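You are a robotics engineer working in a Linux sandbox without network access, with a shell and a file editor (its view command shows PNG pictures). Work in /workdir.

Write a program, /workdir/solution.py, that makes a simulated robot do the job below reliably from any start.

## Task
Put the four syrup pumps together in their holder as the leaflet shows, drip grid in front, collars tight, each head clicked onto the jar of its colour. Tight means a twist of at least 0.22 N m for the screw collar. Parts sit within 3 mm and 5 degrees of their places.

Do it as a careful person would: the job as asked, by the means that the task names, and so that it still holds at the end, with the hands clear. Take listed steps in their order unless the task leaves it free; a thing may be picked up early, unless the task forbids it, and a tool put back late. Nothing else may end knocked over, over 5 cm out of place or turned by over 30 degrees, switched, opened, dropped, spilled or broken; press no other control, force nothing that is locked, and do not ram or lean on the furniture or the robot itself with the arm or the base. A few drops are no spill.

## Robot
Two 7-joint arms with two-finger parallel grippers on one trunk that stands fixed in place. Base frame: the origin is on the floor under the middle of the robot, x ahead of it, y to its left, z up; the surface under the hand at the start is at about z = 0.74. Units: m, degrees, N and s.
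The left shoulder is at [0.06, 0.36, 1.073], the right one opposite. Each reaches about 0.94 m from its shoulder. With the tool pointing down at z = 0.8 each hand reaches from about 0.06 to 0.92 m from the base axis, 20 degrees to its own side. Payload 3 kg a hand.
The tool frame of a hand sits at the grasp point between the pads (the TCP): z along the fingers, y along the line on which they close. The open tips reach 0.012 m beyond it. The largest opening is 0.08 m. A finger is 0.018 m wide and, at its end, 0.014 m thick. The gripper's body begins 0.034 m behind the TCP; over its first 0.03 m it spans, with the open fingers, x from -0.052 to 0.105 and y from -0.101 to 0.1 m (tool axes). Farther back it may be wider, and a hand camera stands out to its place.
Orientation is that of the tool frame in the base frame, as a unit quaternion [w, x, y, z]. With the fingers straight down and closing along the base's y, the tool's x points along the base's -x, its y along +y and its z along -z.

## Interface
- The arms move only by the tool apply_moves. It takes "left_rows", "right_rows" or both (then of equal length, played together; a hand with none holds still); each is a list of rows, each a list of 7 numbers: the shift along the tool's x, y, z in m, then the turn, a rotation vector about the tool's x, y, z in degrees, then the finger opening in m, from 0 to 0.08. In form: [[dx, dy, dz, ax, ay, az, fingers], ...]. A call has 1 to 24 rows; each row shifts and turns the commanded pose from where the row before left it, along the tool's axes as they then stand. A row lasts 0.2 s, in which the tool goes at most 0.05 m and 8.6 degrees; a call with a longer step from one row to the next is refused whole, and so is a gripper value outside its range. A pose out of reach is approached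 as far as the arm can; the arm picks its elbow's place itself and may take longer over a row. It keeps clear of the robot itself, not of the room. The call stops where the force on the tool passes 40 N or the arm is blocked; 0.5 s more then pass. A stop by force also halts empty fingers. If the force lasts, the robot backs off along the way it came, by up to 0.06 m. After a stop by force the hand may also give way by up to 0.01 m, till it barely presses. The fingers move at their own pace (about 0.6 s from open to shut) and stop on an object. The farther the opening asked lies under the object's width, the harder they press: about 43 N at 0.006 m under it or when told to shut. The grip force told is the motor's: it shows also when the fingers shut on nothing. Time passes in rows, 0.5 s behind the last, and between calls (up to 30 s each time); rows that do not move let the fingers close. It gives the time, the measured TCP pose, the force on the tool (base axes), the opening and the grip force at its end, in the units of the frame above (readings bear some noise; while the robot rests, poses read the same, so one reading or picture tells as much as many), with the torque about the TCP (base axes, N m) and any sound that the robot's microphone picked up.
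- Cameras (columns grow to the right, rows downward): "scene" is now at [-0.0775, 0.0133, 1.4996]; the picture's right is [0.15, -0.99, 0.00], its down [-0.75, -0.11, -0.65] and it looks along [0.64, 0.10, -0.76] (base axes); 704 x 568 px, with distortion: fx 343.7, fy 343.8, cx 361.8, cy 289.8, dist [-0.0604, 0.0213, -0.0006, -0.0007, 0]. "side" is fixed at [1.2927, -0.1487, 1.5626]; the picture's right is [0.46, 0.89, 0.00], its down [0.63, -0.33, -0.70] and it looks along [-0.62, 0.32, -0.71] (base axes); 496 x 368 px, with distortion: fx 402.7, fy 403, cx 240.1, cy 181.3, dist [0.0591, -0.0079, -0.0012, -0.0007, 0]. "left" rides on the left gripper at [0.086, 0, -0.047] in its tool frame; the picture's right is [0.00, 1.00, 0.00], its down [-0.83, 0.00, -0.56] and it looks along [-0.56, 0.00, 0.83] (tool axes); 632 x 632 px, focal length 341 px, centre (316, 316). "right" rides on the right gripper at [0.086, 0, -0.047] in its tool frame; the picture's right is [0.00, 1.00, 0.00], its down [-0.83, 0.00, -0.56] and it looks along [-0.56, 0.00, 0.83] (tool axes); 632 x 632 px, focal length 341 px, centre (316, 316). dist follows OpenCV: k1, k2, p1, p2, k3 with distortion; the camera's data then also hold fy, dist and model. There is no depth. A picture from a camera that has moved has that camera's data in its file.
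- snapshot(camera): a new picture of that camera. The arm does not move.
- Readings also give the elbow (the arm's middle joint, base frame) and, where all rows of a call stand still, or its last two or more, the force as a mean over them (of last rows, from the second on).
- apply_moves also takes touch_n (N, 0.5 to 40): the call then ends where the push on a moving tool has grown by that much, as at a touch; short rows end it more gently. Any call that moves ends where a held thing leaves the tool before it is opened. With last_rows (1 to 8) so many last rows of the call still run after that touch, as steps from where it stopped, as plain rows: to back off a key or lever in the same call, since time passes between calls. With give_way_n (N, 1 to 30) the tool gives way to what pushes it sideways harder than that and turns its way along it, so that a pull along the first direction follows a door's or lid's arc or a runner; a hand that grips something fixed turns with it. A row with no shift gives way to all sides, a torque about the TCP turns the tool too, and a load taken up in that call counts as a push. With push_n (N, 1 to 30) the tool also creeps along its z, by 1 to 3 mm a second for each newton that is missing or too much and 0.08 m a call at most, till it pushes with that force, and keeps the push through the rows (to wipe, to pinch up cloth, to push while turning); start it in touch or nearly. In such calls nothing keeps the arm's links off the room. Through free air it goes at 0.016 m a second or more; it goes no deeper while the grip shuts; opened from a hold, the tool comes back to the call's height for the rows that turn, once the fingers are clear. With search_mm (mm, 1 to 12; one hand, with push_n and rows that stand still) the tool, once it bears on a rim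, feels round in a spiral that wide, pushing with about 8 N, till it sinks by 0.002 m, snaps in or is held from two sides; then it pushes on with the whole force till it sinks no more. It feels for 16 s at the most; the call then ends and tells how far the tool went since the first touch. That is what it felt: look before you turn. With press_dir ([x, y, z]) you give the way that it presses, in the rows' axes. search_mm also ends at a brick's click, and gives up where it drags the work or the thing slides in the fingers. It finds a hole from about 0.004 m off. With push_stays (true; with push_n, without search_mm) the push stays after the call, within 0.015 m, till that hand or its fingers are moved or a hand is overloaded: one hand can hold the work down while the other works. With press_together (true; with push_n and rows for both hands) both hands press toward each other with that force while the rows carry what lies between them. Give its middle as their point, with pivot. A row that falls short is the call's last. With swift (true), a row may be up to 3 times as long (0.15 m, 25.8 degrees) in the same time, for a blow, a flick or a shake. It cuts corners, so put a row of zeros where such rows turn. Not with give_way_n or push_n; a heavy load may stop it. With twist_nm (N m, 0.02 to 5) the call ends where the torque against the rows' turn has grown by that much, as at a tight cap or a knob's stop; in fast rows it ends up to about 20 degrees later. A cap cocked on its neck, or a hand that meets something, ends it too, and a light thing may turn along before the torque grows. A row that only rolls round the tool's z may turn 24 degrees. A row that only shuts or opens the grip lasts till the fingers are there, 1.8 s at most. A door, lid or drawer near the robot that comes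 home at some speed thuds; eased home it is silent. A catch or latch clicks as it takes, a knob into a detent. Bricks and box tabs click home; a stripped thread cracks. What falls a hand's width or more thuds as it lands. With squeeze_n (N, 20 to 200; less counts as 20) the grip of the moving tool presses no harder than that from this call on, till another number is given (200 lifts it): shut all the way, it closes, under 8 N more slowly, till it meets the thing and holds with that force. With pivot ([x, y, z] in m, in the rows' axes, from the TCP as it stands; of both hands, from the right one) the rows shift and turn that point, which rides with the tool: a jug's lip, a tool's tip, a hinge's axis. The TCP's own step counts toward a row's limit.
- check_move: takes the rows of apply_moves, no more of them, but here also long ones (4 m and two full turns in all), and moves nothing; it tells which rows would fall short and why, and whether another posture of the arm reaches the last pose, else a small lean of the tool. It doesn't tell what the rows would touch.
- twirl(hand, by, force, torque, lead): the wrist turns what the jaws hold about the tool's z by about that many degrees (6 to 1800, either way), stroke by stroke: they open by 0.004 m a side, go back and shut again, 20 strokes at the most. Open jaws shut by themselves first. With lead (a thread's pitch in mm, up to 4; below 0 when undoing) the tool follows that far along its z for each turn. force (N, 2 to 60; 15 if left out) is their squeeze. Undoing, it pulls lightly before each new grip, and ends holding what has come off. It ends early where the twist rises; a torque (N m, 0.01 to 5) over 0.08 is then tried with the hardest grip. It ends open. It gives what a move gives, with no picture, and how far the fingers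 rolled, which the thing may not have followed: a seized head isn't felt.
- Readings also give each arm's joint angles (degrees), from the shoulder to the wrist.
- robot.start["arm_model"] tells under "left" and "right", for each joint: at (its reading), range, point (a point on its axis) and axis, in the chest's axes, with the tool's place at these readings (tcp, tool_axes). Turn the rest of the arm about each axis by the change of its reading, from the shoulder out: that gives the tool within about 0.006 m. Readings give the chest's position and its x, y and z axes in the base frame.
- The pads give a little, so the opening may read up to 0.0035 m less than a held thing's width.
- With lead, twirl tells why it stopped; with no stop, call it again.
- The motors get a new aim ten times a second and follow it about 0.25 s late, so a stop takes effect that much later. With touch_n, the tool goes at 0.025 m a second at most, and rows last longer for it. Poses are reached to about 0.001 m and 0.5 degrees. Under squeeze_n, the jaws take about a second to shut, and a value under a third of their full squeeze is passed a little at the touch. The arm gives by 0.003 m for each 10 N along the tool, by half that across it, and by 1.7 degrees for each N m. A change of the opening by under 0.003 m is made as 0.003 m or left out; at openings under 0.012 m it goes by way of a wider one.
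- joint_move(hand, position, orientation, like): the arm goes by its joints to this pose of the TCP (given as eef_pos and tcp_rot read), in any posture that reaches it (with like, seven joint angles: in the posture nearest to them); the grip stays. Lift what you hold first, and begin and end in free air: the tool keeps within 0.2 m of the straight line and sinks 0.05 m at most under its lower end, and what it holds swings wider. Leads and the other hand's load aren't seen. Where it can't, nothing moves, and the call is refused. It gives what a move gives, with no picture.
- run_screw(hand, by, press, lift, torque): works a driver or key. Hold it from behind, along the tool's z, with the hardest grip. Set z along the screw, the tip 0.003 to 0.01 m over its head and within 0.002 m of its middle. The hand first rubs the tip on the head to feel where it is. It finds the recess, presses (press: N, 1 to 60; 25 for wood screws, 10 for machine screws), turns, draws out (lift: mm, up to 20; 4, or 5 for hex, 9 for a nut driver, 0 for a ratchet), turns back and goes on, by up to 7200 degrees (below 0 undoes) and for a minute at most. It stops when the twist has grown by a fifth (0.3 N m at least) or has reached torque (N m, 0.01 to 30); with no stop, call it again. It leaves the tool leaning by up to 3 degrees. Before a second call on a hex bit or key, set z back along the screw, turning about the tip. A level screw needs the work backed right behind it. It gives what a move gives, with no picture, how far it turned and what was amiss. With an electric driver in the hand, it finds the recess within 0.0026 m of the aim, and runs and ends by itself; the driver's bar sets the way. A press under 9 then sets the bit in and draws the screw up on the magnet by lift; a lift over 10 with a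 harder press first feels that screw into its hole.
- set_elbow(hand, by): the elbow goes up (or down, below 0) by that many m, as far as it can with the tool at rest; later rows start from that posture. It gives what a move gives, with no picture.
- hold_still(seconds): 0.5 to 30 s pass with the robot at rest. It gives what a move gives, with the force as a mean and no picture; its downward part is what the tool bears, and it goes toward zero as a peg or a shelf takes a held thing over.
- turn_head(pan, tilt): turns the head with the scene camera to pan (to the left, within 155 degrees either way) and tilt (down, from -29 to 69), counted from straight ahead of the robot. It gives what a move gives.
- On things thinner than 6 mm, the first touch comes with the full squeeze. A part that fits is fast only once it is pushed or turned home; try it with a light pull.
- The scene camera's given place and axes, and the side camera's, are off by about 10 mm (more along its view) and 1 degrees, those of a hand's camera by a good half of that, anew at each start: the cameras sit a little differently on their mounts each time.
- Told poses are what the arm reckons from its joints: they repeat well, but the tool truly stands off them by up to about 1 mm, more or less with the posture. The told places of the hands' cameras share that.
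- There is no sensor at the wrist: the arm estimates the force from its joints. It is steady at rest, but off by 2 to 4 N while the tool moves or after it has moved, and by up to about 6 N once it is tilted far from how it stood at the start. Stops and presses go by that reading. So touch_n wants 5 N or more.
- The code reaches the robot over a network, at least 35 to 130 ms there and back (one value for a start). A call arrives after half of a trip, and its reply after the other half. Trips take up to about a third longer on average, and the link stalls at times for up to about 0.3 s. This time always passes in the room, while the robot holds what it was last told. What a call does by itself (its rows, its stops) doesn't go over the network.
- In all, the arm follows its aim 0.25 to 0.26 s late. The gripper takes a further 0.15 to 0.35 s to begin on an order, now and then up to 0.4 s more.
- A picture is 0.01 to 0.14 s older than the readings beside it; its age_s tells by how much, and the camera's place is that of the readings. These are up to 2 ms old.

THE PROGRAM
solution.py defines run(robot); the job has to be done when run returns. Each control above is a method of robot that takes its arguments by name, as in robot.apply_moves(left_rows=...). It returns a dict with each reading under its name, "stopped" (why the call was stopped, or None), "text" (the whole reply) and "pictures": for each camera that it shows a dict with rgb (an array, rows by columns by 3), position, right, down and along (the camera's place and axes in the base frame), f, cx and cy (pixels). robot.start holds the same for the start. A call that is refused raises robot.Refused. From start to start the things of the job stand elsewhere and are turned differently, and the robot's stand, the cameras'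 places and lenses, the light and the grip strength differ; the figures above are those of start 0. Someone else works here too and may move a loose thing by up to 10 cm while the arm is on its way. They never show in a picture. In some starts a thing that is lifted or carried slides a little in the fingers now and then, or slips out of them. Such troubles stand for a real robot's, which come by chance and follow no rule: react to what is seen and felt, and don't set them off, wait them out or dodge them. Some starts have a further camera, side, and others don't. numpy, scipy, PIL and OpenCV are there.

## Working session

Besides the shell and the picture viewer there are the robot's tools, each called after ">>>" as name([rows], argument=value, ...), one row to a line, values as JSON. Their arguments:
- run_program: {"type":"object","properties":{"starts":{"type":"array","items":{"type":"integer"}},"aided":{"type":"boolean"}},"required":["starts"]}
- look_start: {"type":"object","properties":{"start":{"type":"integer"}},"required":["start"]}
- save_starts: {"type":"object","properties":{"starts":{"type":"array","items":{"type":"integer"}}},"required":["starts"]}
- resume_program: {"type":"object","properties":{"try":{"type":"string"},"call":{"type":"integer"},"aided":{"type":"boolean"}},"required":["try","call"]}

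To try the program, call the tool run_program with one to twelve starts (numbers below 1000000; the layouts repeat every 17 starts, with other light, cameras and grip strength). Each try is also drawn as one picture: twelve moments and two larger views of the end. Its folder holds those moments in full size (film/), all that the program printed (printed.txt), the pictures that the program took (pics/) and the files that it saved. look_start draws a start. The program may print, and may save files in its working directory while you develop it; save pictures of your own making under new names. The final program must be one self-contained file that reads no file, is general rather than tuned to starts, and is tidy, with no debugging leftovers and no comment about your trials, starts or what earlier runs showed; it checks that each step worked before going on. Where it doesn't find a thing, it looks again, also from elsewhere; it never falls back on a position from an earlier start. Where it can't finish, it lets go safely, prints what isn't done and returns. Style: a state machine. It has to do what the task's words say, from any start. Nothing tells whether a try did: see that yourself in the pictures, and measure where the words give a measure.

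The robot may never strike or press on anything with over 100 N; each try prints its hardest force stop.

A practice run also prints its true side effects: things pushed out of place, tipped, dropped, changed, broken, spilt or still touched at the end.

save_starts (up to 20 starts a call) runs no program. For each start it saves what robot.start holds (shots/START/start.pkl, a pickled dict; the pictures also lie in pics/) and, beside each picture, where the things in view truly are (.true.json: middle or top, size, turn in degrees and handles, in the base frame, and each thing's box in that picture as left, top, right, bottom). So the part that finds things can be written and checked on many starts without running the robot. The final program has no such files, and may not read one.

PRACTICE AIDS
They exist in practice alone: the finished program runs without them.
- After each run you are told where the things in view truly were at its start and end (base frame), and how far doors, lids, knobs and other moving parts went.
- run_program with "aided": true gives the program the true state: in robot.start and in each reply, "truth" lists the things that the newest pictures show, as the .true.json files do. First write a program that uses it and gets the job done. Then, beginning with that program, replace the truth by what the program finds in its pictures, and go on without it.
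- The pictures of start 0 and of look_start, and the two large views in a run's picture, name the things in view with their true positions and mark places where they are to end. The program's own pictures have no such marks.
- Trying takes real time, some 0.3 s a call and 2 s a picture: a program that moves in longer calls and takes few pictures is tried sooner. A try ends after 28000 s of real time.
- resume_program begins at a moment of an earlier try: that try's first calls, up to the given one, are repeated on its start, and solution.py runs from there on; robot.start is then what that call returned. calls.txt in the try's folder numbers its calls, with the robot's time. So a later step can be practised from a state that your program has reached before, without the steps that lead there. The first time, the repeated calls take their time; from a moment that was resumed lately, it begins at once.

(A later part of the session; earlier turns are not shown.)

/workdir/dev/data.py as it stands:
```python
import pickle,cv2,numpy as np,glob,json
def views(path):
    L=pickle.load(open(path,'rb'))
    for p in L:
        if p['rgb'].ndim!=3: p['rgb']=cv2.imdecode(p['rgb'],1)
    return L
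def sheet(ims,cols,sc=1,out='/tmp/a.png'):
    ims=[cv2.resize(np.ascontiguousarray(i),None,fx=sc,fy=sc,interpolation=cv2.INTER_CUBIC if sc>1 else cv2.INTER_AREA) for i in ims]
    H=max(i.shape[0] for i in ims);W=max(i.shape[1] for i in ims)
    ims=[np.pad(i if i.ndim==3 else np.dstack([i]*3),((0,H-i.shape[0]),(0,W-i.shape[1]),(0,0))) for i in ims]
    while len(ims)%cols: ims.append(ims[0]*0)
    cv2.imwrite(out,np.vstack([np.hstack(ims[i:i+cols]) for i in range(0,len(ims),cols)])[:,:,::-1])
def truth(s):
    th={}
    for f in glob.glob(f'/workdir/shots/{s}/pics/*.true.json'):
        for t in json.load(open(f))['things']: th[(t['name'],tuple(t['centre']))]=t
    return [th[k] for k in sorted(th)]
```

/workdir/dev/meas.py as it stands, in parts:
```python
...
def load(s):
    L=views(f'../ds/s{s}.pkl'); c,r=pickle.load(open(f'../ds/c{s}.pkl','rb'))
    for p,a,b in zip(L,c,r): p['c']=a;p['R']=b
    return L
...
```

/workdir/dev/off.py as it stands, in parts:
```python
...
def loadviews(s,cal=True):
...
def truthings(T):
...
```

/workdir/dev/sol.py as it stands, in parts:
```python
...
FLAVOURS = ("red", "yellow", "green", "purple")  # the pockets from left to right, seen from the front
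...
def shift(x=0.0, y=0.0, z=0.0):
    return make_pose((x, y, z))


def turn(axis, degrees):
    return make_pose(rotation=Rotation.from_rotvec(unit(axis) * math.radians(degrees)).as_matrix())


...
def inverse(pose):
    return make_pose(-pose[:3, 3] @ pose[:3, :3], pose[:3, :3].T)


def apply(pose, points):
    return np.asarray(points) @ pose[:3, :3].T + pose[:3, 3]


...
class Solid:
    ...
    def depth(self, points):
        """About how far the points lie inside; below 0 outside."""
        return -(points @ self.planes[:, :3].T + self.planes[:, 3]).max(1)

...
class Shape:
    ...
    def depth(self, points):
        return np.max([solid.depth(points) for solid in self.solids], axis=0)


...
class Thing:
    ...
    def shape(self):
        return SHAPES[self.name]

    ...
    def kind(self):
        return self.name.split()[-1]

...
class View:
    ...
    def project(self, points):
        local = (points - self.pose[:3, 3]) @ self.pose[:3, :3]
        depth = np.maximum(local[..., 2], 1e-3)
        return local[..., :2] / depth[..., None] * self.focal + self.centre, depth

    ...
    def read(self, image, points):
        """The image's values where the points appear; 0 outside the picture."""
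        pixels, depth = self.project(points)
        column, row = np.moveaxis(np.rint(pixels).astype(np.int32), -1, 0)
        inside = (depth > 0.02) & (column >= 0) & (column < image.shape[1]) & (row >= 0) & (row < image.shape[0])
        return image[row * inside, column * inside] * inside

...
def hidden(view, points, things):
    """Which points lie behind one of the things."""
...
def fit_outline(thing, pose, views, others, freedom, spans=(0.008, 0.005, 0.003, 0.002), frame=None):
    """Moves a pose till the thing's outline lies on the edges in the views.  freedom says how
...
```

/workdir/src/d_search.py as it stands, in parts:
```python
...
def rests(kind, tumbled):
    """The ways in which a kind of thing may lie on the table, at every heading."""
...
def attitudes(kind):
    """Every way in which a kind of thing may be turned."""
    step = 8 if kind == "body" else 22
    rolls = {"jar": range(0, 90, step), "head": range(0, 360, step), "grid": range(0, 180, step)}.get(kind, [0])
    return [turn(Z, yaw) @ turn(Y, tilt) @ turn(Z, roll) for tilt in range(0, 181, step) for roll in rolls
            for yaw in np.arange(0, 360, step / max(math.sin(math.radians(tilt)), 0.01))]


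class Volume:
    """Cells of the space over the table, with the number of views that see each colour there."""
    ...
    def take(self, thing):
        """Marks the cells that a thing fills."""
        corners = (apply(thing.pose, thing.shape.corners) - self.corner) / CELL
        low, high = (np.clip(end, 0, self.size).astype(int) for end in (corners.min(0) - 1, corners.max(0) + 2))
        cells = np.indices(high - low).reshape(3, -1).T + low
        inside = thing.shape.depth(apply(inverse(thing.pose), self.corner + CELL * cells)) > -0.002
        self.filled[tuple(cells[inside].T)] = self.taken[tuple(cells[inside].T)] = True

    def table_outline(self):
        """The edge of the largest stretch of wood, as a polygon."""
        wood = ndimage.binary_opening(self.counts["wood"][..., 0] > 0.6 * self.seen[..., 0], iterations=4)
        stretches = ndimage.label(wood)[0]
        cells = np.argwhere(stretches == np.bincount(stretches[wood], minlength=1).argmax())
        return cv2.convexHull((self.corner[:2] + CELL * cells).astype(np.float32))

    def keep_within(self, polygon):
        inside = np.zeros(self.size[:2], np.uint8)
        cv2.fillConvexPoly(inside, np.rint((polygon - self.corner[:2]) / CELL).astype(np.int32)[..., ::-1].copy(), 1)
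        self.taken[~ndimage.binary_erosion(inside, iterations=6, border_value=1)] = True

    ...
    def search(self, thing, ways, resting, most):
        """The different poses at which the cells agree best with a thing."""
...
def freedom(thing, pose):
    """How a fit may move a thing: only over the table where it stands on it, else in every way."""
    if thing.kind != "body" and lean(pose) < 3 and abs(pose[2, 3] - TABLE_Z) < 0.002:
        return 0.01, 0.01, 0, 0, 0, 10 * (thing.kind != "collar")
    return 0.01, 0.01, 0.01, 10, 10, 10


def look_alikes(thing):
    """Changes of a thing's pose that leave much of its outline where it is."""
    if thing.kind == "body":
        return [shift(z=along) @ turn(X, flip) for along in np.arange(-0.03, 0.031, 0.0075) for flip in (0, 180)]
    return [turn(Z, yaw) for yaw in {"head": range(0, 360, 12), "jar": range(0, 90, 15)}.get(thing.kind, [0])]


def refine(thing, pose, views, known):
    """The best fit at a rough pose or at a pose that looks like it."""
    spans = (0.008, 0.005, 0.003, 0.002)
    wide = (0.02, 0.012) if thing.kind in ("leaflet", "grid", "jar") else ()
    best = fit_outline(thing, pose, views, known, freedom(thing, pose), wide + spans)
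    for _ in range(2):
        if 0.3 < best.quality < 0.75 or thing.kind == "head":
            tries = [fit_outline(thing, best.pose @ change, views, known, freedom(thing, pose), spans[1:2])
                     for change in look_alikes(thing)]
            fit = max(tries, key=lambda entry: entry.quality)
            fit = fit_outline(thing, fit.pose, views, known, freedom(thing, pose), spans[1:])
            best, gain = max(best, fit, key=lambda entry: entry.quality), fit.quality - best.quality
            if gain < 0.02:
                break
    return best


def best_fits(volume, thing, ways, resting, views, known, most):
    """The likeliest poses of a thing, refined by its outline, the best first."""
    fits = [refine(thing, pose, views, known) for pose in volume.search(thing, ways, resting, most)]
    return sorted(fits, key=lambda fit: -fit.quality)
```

View /tmp/a.png

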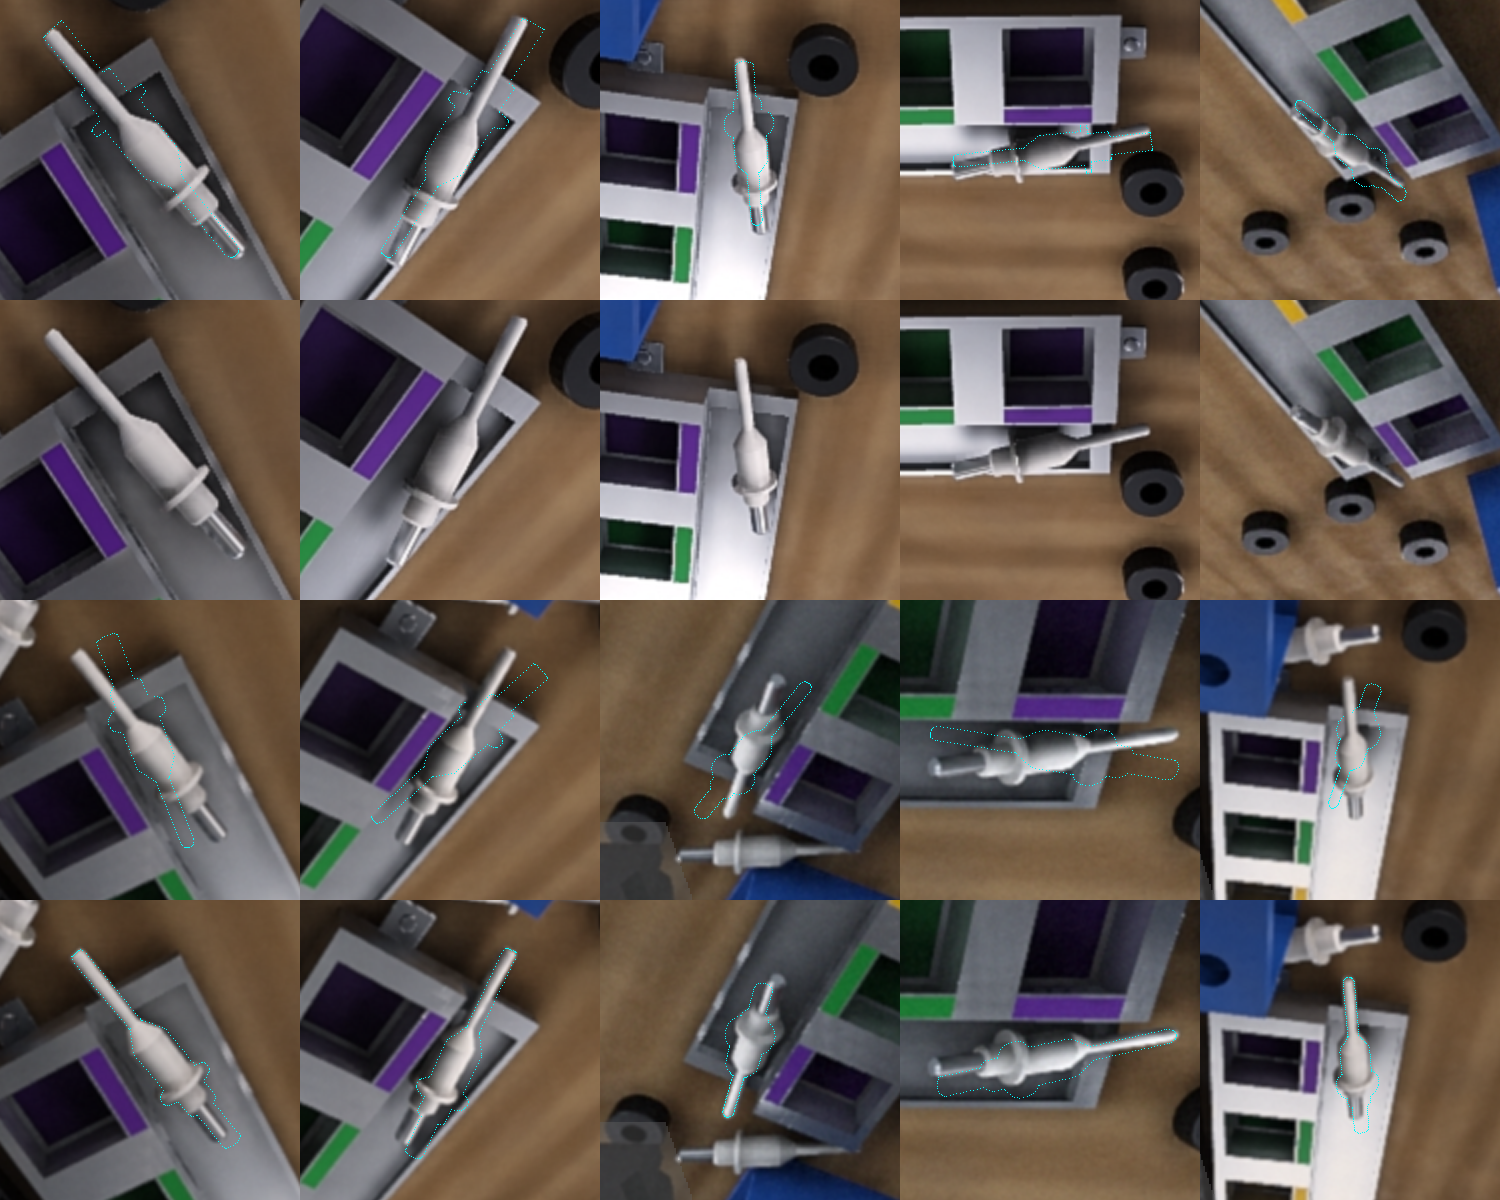

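```bash
cd /workdir && python - <<'E'
s=open('src/d_search.py').read()
a=s.index("def look_alikes")
s=s[:a]+'''def look_alikes(thing):
    """Changes of a thing's pose that leave much of its outline where it is."""
    if thing.kind == "body":
        return ([shift(z=along) @ turn(X, flip) for along in np.arange(-0.03, 0.031, 0.01) for flip in (0, 180)]
                + [shift(z=end) @ turn(axis, 5) @ shift(z=-end) for end in (-0.07, 0.05) for axis in (X, Y, -X, -Y)])
    return [turn(Z, yaw) for yaw in {"head": range(0, 360, 12), "jar": range(0, 90, 15)}.get(thing.kind, [0])]


def refine(thing, pose, views, known):
    """The best fit at a rough pose or at a pose that looks like it."""
    spans, free = (0.008, 0.005, 0.003, 0.002), freedom(thing, pose)
    wide = (0.02, 0.012) if thing.kind in ("leaflet", "grid", "jar") else ()
    best = fit_outline(thing, pose, views, known, free, wide + spans)
    for _ in range(4):
        if not (0.3 < best.quality < 0.75 or thing.kind == "head"):
            break
        tries = [fit_outline(thing, best.pose @ change, views, known, free, spans[1:2]) for change in look_alikes(thing)]
        fit = fit_outline(thing, max(tries, key=quality_of).pose, views, known, free, spans[1:])
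        best, gain = max(best, fit, key=quality_of), fit.quality - best.quality
        if gain < 0.02:
            break
    return best


def quality_of(fit):
    return fit.quality


def overlap(a, b):
    """How deep two things would lie in each other."""
    if np.linalg.norm(a.middle - b.middle) > a.shape.radius + b.shape.radius:
        return -math.inf
    return max(two.shape.depth(apply(inverse(two.pose) @ one.pose, one.shape.cloud)).max()
               for one, two in ((a, b), (b, a)))


def find(volume, name, wanted, views, known, tumbled=False):
    """Up to so many things of a name, none in the place of another."""
    thing, found = Thing(name), []
    anyhow = thing.kind == "body" or tumbled == "anyhow"
    poses = volume.search(thing, attitudes(thing.kind) if anyhow else rests(thing.kind, tumbled), not anyhow, 3 * wanted + 2)
    fits = []
    for pose in poses:
        sure = [Thing(name, fit.pose) for fit in fits if fit.quality > 0.75]
        if len(sure) < wanted and all(overlap(Thing(name, pose), other) < 0.003 for other in sure):
            fits.append(refine(thing, pose, views, known))
    for fit in sorted(fits, key=quality_of, reverse=True):
        thing = Thing(name, fit.pose)
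        if len(found) < wanted and all(overlap(thing, other) < 0.003 for other in [Thing(name, f.pose) for f in found]):
            found.append(fit)
    return found
'''
open('src/d_search.py','w').write(s)
E
cd dev; cat > t6.py <<'E'
from off import *
for s in map(int,sys.argv[1:]):
    V,m=loadviews(s); T=truthings(truth(s)); t0=time.time()
    vol=Volume(V,(0.2,-0.8),(1.08,0.8),[]); known=[]; tab=vol.table_outline(); vol.keep_within(tab); print(s,end=' ')
    for name,n in [('holder',1),('leaflet',1),('stand',1)]+[(c+' jar',1) for c in FLAVOURS]+[('grid',1)]+[(c+' head',1) for c in FLAVOURS]+[('collar',4),('body',4)]:
        if name=='body': vol=Volume(V,(0.2,-0.8),(1.08,0.8),known); vol.keep_within(tab)
        F=find(vol,name,n,V,known); out=[]
        for f in F:
            u=Thing(name,f.pose)
            e=min([np.linalg.norm(u.middle-w.middle)*1e3 for w in T if w.name==name]+[999])
            out.append('%d'%(f.quality*100)+('!%d'%e if e>3 and e!=999 else ''))
            known.append(u); vol.take(u)
        print(u.kind[:2] if name[:3] in('hol','lea','sta','red','gri','col','bod') else '',*out,end=' ')
    print('t',round(time.time()-t0,1),flush=True)
    pickle.dump([(t.name,t.pose) for t in known],open(f'../ds/w{s}.pkl','wb'))
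    pickle.dump(tab,open(f'../ds/tab{s}.pkl','wb'))
E
python -c "import off"; (python t6.py 0 1 2 3 4 5 6 7 8 > /tmp/o1 2>&1 & python t6.py 9 10 11 12 13 14 15 16 > /tmp/o2 2>&1; wait); cat /tmp/o1 /tmp/o2
```

```text
0 ho 87 le 80 st 97 ja 77  82  56  62 gr 73 he 92  85  90  77 co 97 94 89 85 bo 86 82 78 75 t 15.5
1 ho 85 le 94 st 90 ja 61  70  69  64 gr 77 he 96  87  93  90 co 90 88 86 80 bo 89 88 85 26!245 t 15.7
2 ho 93 le 95 st 91 ja 74  69  75  60 gr 83 he 96  87  93  85 co 97 94 88 83 bo 85 82 82 80 t 16.5
3 ho 85 le 93 st 90 ja 72  73  58  64 gr 80 he 96  87  87  94 co 93 89 89 88 bo 89 87 86 72 t 19.4
4 ho 92 le 88 st 84 ja 78  73  76  74 gr 78 he 95  93  89  86 co 96 88 87 85 bo 87 84 83 75 t 15.4
5 ho 86 le 95 st 92 ja 80  65  56  58 gr 81 he 92  81  94  75 co 95 88 84 77 bo 90 87 84 81 t 19.6
6 ho 88 le 95 st 91 ja 74  72  61  66 gr 87 he 95  84  94  86 co 98 91 88 87 bo 91 87 84 75 t 19.1
7 ho 85 le 93 st 90 ja 77  80  63  69 gr 81 he 93  87  86  90 co 89 89 87 86 bo 88 88 84 82 t 16.0
8 ho 88 le 95 st 91 ja 81  77  66  69 gr 89 he 94  84  91  84 co 87 83 81 78 bo 89 89 74 74 t 23.5
9 ho 75 le 93 st 91 ja 77  75  47  64 gr 75 he 88  85  88  90 co 97 89 89 71 bo 89 83 83 75 t 16.6
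10 ho 87 le 76 st 87 ja 73  78  69  71 gr 79 he 91  78  88  89 co 87 86 81 81 bo 92 87 81 75 t 16.0
11 ho 84 le 95 st 91 ja 70  68  67  74 gr 88 he 96  94  92  91 co 91 88 83 83 bo 90 89 87 80 t 16.9
12 ho 91 le 95 st 92 ja 67  65  66  60 gr 79 he 95  84  86  84 co 92 92 90 85 bo 83 82 78 76 t 17.0
13 ho 91 le 97 st 83 ja 81  78  76  70 gr 80 he 97  87  94  93 co 92 89 87 87 bo 92 82 79 78 t 15.2
14 ho 85 le 95 st 89 ja 80  78  75  74 gr 76 he 92  75  90  87 co 93 89 87 85 bo 92 83 83 75 t 15.8
15 ho 91 le 91 st 91 ja 65  66  71  62 gr 76 he 93  89  91  89 co 91 88 86 80 bo 96 86 85 83 t 18.5
16 ho 86 le 93 st 89 ja 78  62  67  73 gr 72 he 97  86  94  96 co 96 90 89 83 bo 87 87 85 82 t 18.5
```

```bash
cd /workdir; sed -i 's/not anyhow, 3 \* wanted + 2)/not anyhow, 6 * wanted)/' src/d_search.py; cd dev; python t6.py 1; python - <<'E'
import pickle,numpy as np
from data import views
s=pickle.load(open('../shots/0/start.pkl','rb'))
print([k for k in s]); import pprint; pprint.pprint(s['arm_model'],width=200,compact=True)
for p in pickle.load(open('../ds/s3.pkl','rb')):
    h=p['hand']; print(h,p['state'][h+'_eef_pos'],p['state'][h+'_joint angles'])
E
grep -rh -A6 "check_move" ../runs/*/printed.txt | head -20; grep -l check_move *.py
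```

```text
1 ho 85 le 94 st 90 ja 61  70  69  64 gr 77 he 96  87  93  90 co 90 88 86 80 bo 89 88 85 77 t 17.3
['stopped', 'text', 'time', 'left_eef_pos', 'left_tcp_rot', 'left_force', 'left_ft_torque', 'left_opening', 'left_gripper_force', 'left_joint angles', 'left_elbow', 'right_eef_pos', 'right_tcp_rot', 'right_force', 'right_ft_torque', 'right_opening', 'right_gripper_force', 'right_joint angles', 'right_elbow', 'chest position', 'chest axes', 'head pan, tilt', 'pictures', 'arm_model']
{'left': {'at': [2.11, -27.12, 1.11, 142.57, 0.57, 64.5, 2.92],
          'axis': [[0.0, 0.0, -1.0], [0.0368, 0.9993, 0.0], [0.4555, -0.0168, -0.8901], [0.054, 0.9985, 0.0088], [-0.9018, 0.0449, 0.4298], [0.0497, 0.9988, -0.0002], [-0.0008, 0.0003, 1.0]],
          'point': [[0.06, 0.36, 0.0], [0.06, 0.36, 0.0], [-0.0839, 0.3653, 0.2813], [-0.0106, 0.361, 0.3189], [0.371, 0.3412, 0.2283], [0.371, 0.3412, 0.2283], [0.459, 0.3368, 0.1214]],
          'range': [[-164.0, 164.0], [-99.0, 99.0], [-164.0, 164.0], [6.0, 174.0], [-164.0, 164.0], [-33.0, 179.0], [-209.0, 119.0]],
          'slides': [False, False, False, False, False, False, False],
          'tcp': [0.4591, 0.3367, 0.0214],
          'tool_axes': [[-1.0, -0.0012, -0.0008], [-0.0012, 1.0, -0.0003], [0.0008, -0.0003, -1.0]]},
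 'right': {'at': [14.41, 18.78, 4.9, 102.04, -1.8, 59.23, 19.96],
           'axis': [[0.0, 0.0, 1.0], [-0.2488, 0.9686, 0.0], [0.3119, 0.0801, 0.9467], [-0.3263, 0.9449, 0.0275], [0.8076, 0.2938, -0.5113], [-0.3416, 0.9399, 0.0005], [0.0001, 0.0005, -1.0]],
           'point': [[0.06, -0.36, 0.0], [0.06, -0.36, 0.0], [0.1586, -0.3347, 0.2992], [0.2322, -0.3085, 0.2727], [0.5828, -0.1838, 0.1472], [0.5828, -0.1838, 0.1472], [0.6656, -0.1536, 0.0403]],
           'range': [[-164.0, 164.0], [-99.0, 99.0], [-164.0, 164.0], [6.0, 174.0], [-164.0, 164.0], [-33.0, 179.0], [-209.0, 119.0]],
           'slides': [False, False, False, False, False, False, False],
           'tcp': [0.6656, -0.1536, -0.0597],
           'tool_axes': [[-1.0, -0.0002, -0.0001], [-0.0002, 1.0, 0.0005], [0.0001, 0.0005, -1.0]]}}
left [0.4604, 0.48, 1.0797] [-6.1, -14.1, -8.4, 130.4, -5.5, 78.3, -12.0]
right [0.4598, -0.4791, 1.0798] [-0.7, -14.5, -13.1, 130.5, -7.0, 78.4, -10.9]
left [0.4592, 0.17, 1.0782] [9.8, -10.3, 12.6, 126.7, 7.8, 77.6, 19.0]
right [0.4615, -0.1719, 1.0813] [14.5, -10.2, 7.8, 126.3, 7.2, 77.8, 19.6]
left [0.6801, 0.1504, 1.0811] [9.6, 25.6, 10.6, 80.5, -1.6, 83.6, 19.8]
right [0.6795, -0.15, 1.0804] [13.2, 25.2, 6.0, 80.8, 0.5, 83.4, 18.9]
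left [0.6786, 0.4798, 1.0785] [-10.4, 20.6, -0.1, 87.7, -1.6, 81.6, -10.1]
right [0.68, -0.4789, 1.0779] [-6.8, 21.0, -4.3, 87.3, -0.2, 81.8, -10.9]
left [0.7401, 0.4009, 1.0802] [-13.0, 24.2, 12.0, 84.4, -5.1, 71.9, -80.2]
right [0.7401, -0.3996, 1.0803] [-9.8, 23.8, 8.0, 84.8, -3.6, 71.5, -81.2]
left [0.7601, 0.329, 1.0801] [-16.5, 30.1, 25.6, 77.9, -13.0, 74.8, -160.8]
right [0.7602, -0.3302, 1.0805] [-13.8, 29.5, 21.8, 77.7, -10.9, 74.9, -162.1]
left [0.7203, 0.1704, 1.0604] [0.6, 26.2, 20.7, 85.8, -14.8, 69.4, -95.5]
right [0.7201, -0.1702, 1.0603] [3.0, 25.5, 17.5, 86.4, -12.9, 68.5, -96.4]
left [0.5804, 0.17, 1.0598] [1.9, 1.8, 18.3, 118.1, -0.5, 60.2, -39.5]
right [0.5797, -0.1695, 1.0604] [5.4, 1.9, 14.9, 117.8, -0.6, 60.8, -39.5]
left [0.5502, 0.3003, 1.0806] [-6.6, -9.8, 12.9, 128.1, 2.6, 61.4, 34.9]
right [0.5496, -0.2999, 1.0799] [-3.4, -9.8, 10.0, 128.2, 1.9, 61.4, 35.8]
```

```bash
cd /workdir/dev; cat > t11.py <<'E'
from off import *
ims=[]
for s in (0,6):
    V,m=loadviews(s); K=[Thing(n,p) for n,p in pickle.load(open(f'../ds/w{s}.pkl','rb'))]
    for t in [k for k in K if k.kind=='jar'][:3]:
        for yaw in (0,90,180,270):
            F=t.pose@turn(Z,yaw); c=apply(F,[(0.028,-0.028,0.088),(0.028,0.028,0.088),(0.028,0.028,0),(0.028,-0.028,0)])
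            def sc(v):
                p=v.project(c)[0].astype(np.float32); ok=v.read(v.free,c).all() and (v.pose[:3,3]-c.mean(0))@F[:3,0]>0
                return cv2.contourArea(p)*ok*(1-hidden(v,np.r_[c,c.mean(0)[None]],[k for k in K if k is not t]).mean())
            v=max(V,key=sc); H=cv2.getPerspectiveTransform(v.project(c)[0].astype(np.float32),np.float32([(0,0),(112,0),(112,176),(0,176)]))
            ims.append(np.pad(cv2.warpPerspective(v.rgb,H,(112,176))*(sc(v)>0),((2,2),(2,2),(0,0))).astype(np.uint8))
sheet(ims,12); a=cv2.imread('/tmp/a.png')
V,m=loadviews(6); t=[Thing(n,p) for n,p in pickle.load(open('../ds/w6.pkl','rb')) if n=='leaflet'][0]
c=apply(t.pose,[(-0.15,-0.21,0.263),(-0.15,0.21,0.263),(0,0.21,0.003),(0,-0.21,0.003)])
import glob
print(glob.glob('../pics/*'), glob.glob('../runs/00[1-3]*/pics/*')[:30])
E
python t11.py
```

```text
[] ['../runs/003_start0/pics/015_scene.json', '../runs/003_start0/pics/032_left.json', '../runs/003_start0/pics/005_right.png', '../runs/003_start0/pics/012_right.png', '../runs/003_start0/pics/000_scene.png', '../runs/003_start0/pics/010_right.json', '../runs/003_start0/pics/000_left.json', '../runs/003_start0/pics/003_right.png', '../runs/003_start0/pics/000_left.png', '../runs/003_start0/pics/022_right.png', '../runs/003_start0/pics/005_right.json', '../runs/003_start0/pics/029_right.json', '../runs/003_start0/pics/019_right.png', '../runs/003_start0/pics/000_scene.json', '../runs/003_start0/pics/029_right.png', '../runs/003_start0/pics/037_left.json', '../runs/003_start0/pics/026_right.json', '../runs/003_start0/pics/000_right.png', '../runs/003_start0/pics/032_left.png', '../runs/003_start0/pics/015_scene.png', '../runs/003_start0/pics/024_right.png', '../runs/003_start0/pics/035_left.png', '../runs/003_start0/pics/026_right.png',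 '../runs/003_start0/pics/037_left.png', '../runs/003_start0/pics/019_right.json', '../runs/003_start0/pics/017_right.json', '../runs/003_start0/pics/035_left.json', '../runs/003_start0/pics/000_side.json', '../runs/003_start0/pics/024_right.json', '../runs/003_start0/pics/003_right.json']
```

View /tmp/a.png

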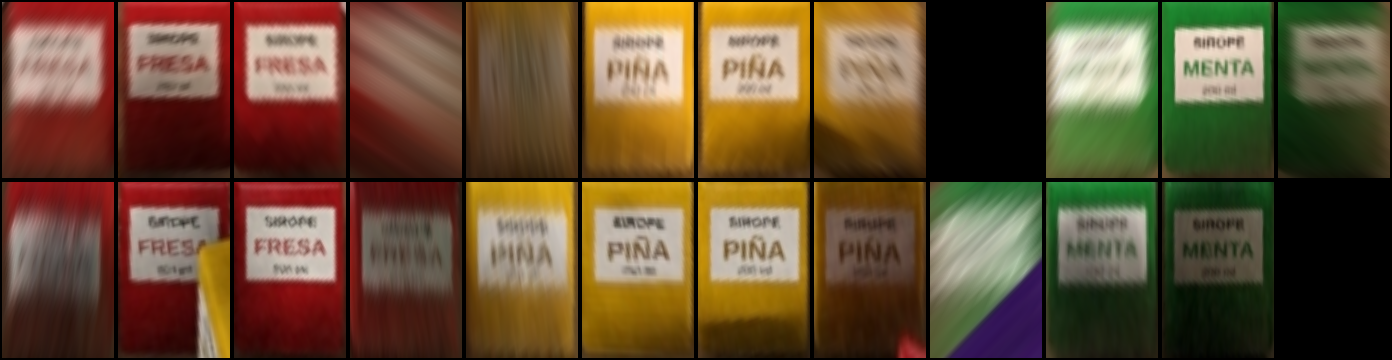

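```bash
cd /workdir/dev; cat e7.py; echo ------; cat e8.py; echo -----; tail -n 12 ../runs/017_start24/printed.txt | cut -c1-400; ls ../runs
```

```text
def run(robot):
    x,snap,tr,grip,say=tools(robot)
    x.go('right',[0.5,-0.35,1.05],down())
    h='left'; J=np.array([0.6545,-0.0855,0.772])
    x.go(h,[0.684,0.404,0.95],down(-2),0.07); x.go(h,[0.684,0.404,0.820],down(-2)); grip(h,0)
    x.go(h,[0.684,0.404,0.875],down(-2),step=0.02)
    if x.last['left_opening']<0.02: return
    x.go(h,[0.654,0.2,0.875],down(0));x.go(h,[*J[:2],0.875],down(0))
    def s2(r): print(np.round((np.array(r[h+'_eef_pos'])-x.cmd[h][0])*1e3,1),r[h+'_force'],r[h+'_ft_torque'],tr('grape',show=False))
    for e in ((-1.5,-1.5),(1.5,1.5),(1.5,-1.5),(-1.5,1.5),(-2.2,0),(0,-2.2),(0,0)):
        print('err',e)
        O=J+[e[0]*1e-3,e[1]*1e-3,0]; d=np.array([1,1,0.]); c=d*0.028+[0,0,-0.08]
        def at(corner,t):
            Q=rot(np.cross([0,0,1],d),t) if t else np.eye(3)
            return O+d*0.028+np.array(corner)*1e-3-Q@c,Q@down()
        x.go(h,*at([-4,-4,10],8))
        x.go(h,*at([-4,-4,-4.5],8),step=0.003)
        x.go(h,*at([3,-2,-4.5],8),step=0.002)
        s2(x.go(h,*at([3,2.5,-4.5],8),step=0.002))
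        for t,a in ((6,3.4),(4,3.8),(2,4.2),(0,4.5)): r=x.go(h,*at([a,2.5,-4.5],t))
        s2(r)
        r=x.go(h,*at([4.5,2,-7],0))
        s2(x.go(h,*at([0,0,-12],0),step=0.002))
        s2(x.go(h,*at([0,0,-27],0),step=0.003,touch_n=10))
        if x.pose(h)[0][2]>0.835: return
        grip(h,0.066); x.go(h,J+[0,0,0.052],down()); print(tr('grape',show=False))
        if e!=(0,0): grip(h,0); x.go(h,[*J[:2],0.875],down(0),step=0.01); tr('grape')
    p,R=x.pose(h); x.go(h,p+[0,0,0.1],R); tr('grape')
    x.go(h,[0.5,0.4,1.0],down(0))
------
def run(robot):
    x,snap,tr,grip,say=tools(robot)
    J=np.array([0.655,-0.0855]); h='left'
    tr('purple',cam='left')
    for f in (6,10,15,20,26):
        r=x.call('apply_moves',left_rows=[[0,0,0,0,0,0,0]]*5,push_n=f); say(r,h); tr('purple',cam='left'); 
    tr('body',cam='left',near=J)
    x.sync(h); x.grip[h]=0; p,R=x.pose(h)
    say(x.go(h,p+[0,0,0.001],R),h)
    for i in range(3):
        say(x.go(h,p+[0,0,0.002+0.001*i],R),h); tr('purple',cam='left'); tr('grape',cam='left')
    x.go(h,p,R)
    r=x.go(h,p,rot([0,0,1],8)@R); say(r,h); tr('purple',cam='left');tr('body',cam='left',near=J);tr('grape',cam='left')
    r=x.go(h,p,R)
    grip(h,0.05); x.go(h,p+[0,0,0.08],R); snap(h); tr('purple',cam='left')
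-----
   collar [([0.655, -0.085, 0.847], 147.0, 0, [0.838, 0.857])]
   body [([0.654, -0.085, 0.825], 99.0, 0, [0.756, 0.894])]
  > 243.8 [0.6543, -0.0844, 0.8627] [0.0, -0.7, 0.2] [0.11, -0.05, 0.01] 0.0653 28.8 ['fingers rolled: 180.0', 'strokes: 3']
   collar [([0.655, -0.085, 0.846], -31.0, 0, [0.837, 0.856])]
   body [([0.656, -0.085, 0.825], 102.0, 0, [0.756, 0.894])]
  > 263.1 [0.6539, -0.0839, 0.8622] [0.0, -1.6, 1.1] [0.07, 0.07, -0.04] 0.0653 28.2 ['fingers rolled: 180.0', 'strokes: 3']
   collar [([0.655, -0.085, 0.845], 151.0, 0, [0.835, 0.854])]
   body [([0.655, -0.085, 0.825], 102.0, 0, [0.756, 0.894])]
  > 277.3 [0.6539, -0.0852, 0.862] [0.0, -2.5, 0.0] [0.22, 0.07, -0.03] 0.0658 49.8 ['fingers rolled: 12.0', 'strokes: 2', 'stopped: the twist at the wrist rose to the torque asked for']
   collar [([0.655, -0.085, 0.844], 146.0, 0, [0.835, 0.854])]
   body [([0.655, -0.085, 0.825], 104.0, 0, [0.756, 0.894])]
[{'name': 'screw collar', 'centre': [0.655, -0.085, 0.844], 'size': [0.044, 0.044, 0.019], 'yaw': 146.0, 'tilt': 0, 'foot_top_z': [0.835, 0.854]}, {'name': 'screw collar', 'centre': [0.605, -0.393, 0.749], 'size': [0.044, 0.044, 0.019], 'yaw': -89.0, 'tilt': 0, 'foot_top_z': [0.74, 0.759]}]
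002_start8
003_start0
004_start0
005_start1
005_start2
005_start3
005_start4
005_start5
005_start6
005_start7
005_start8
006_start10
006_start11
006_start12
006_start13
006_start14
006_start15
006_start16
006_start9
007_start7
008_start7
009_start7
010_start24
011_start24
012_start24
013_start24
014_start24
015_start24
016_start24
017_start24
018_start24
019_start24
020_start24
021_start24
```

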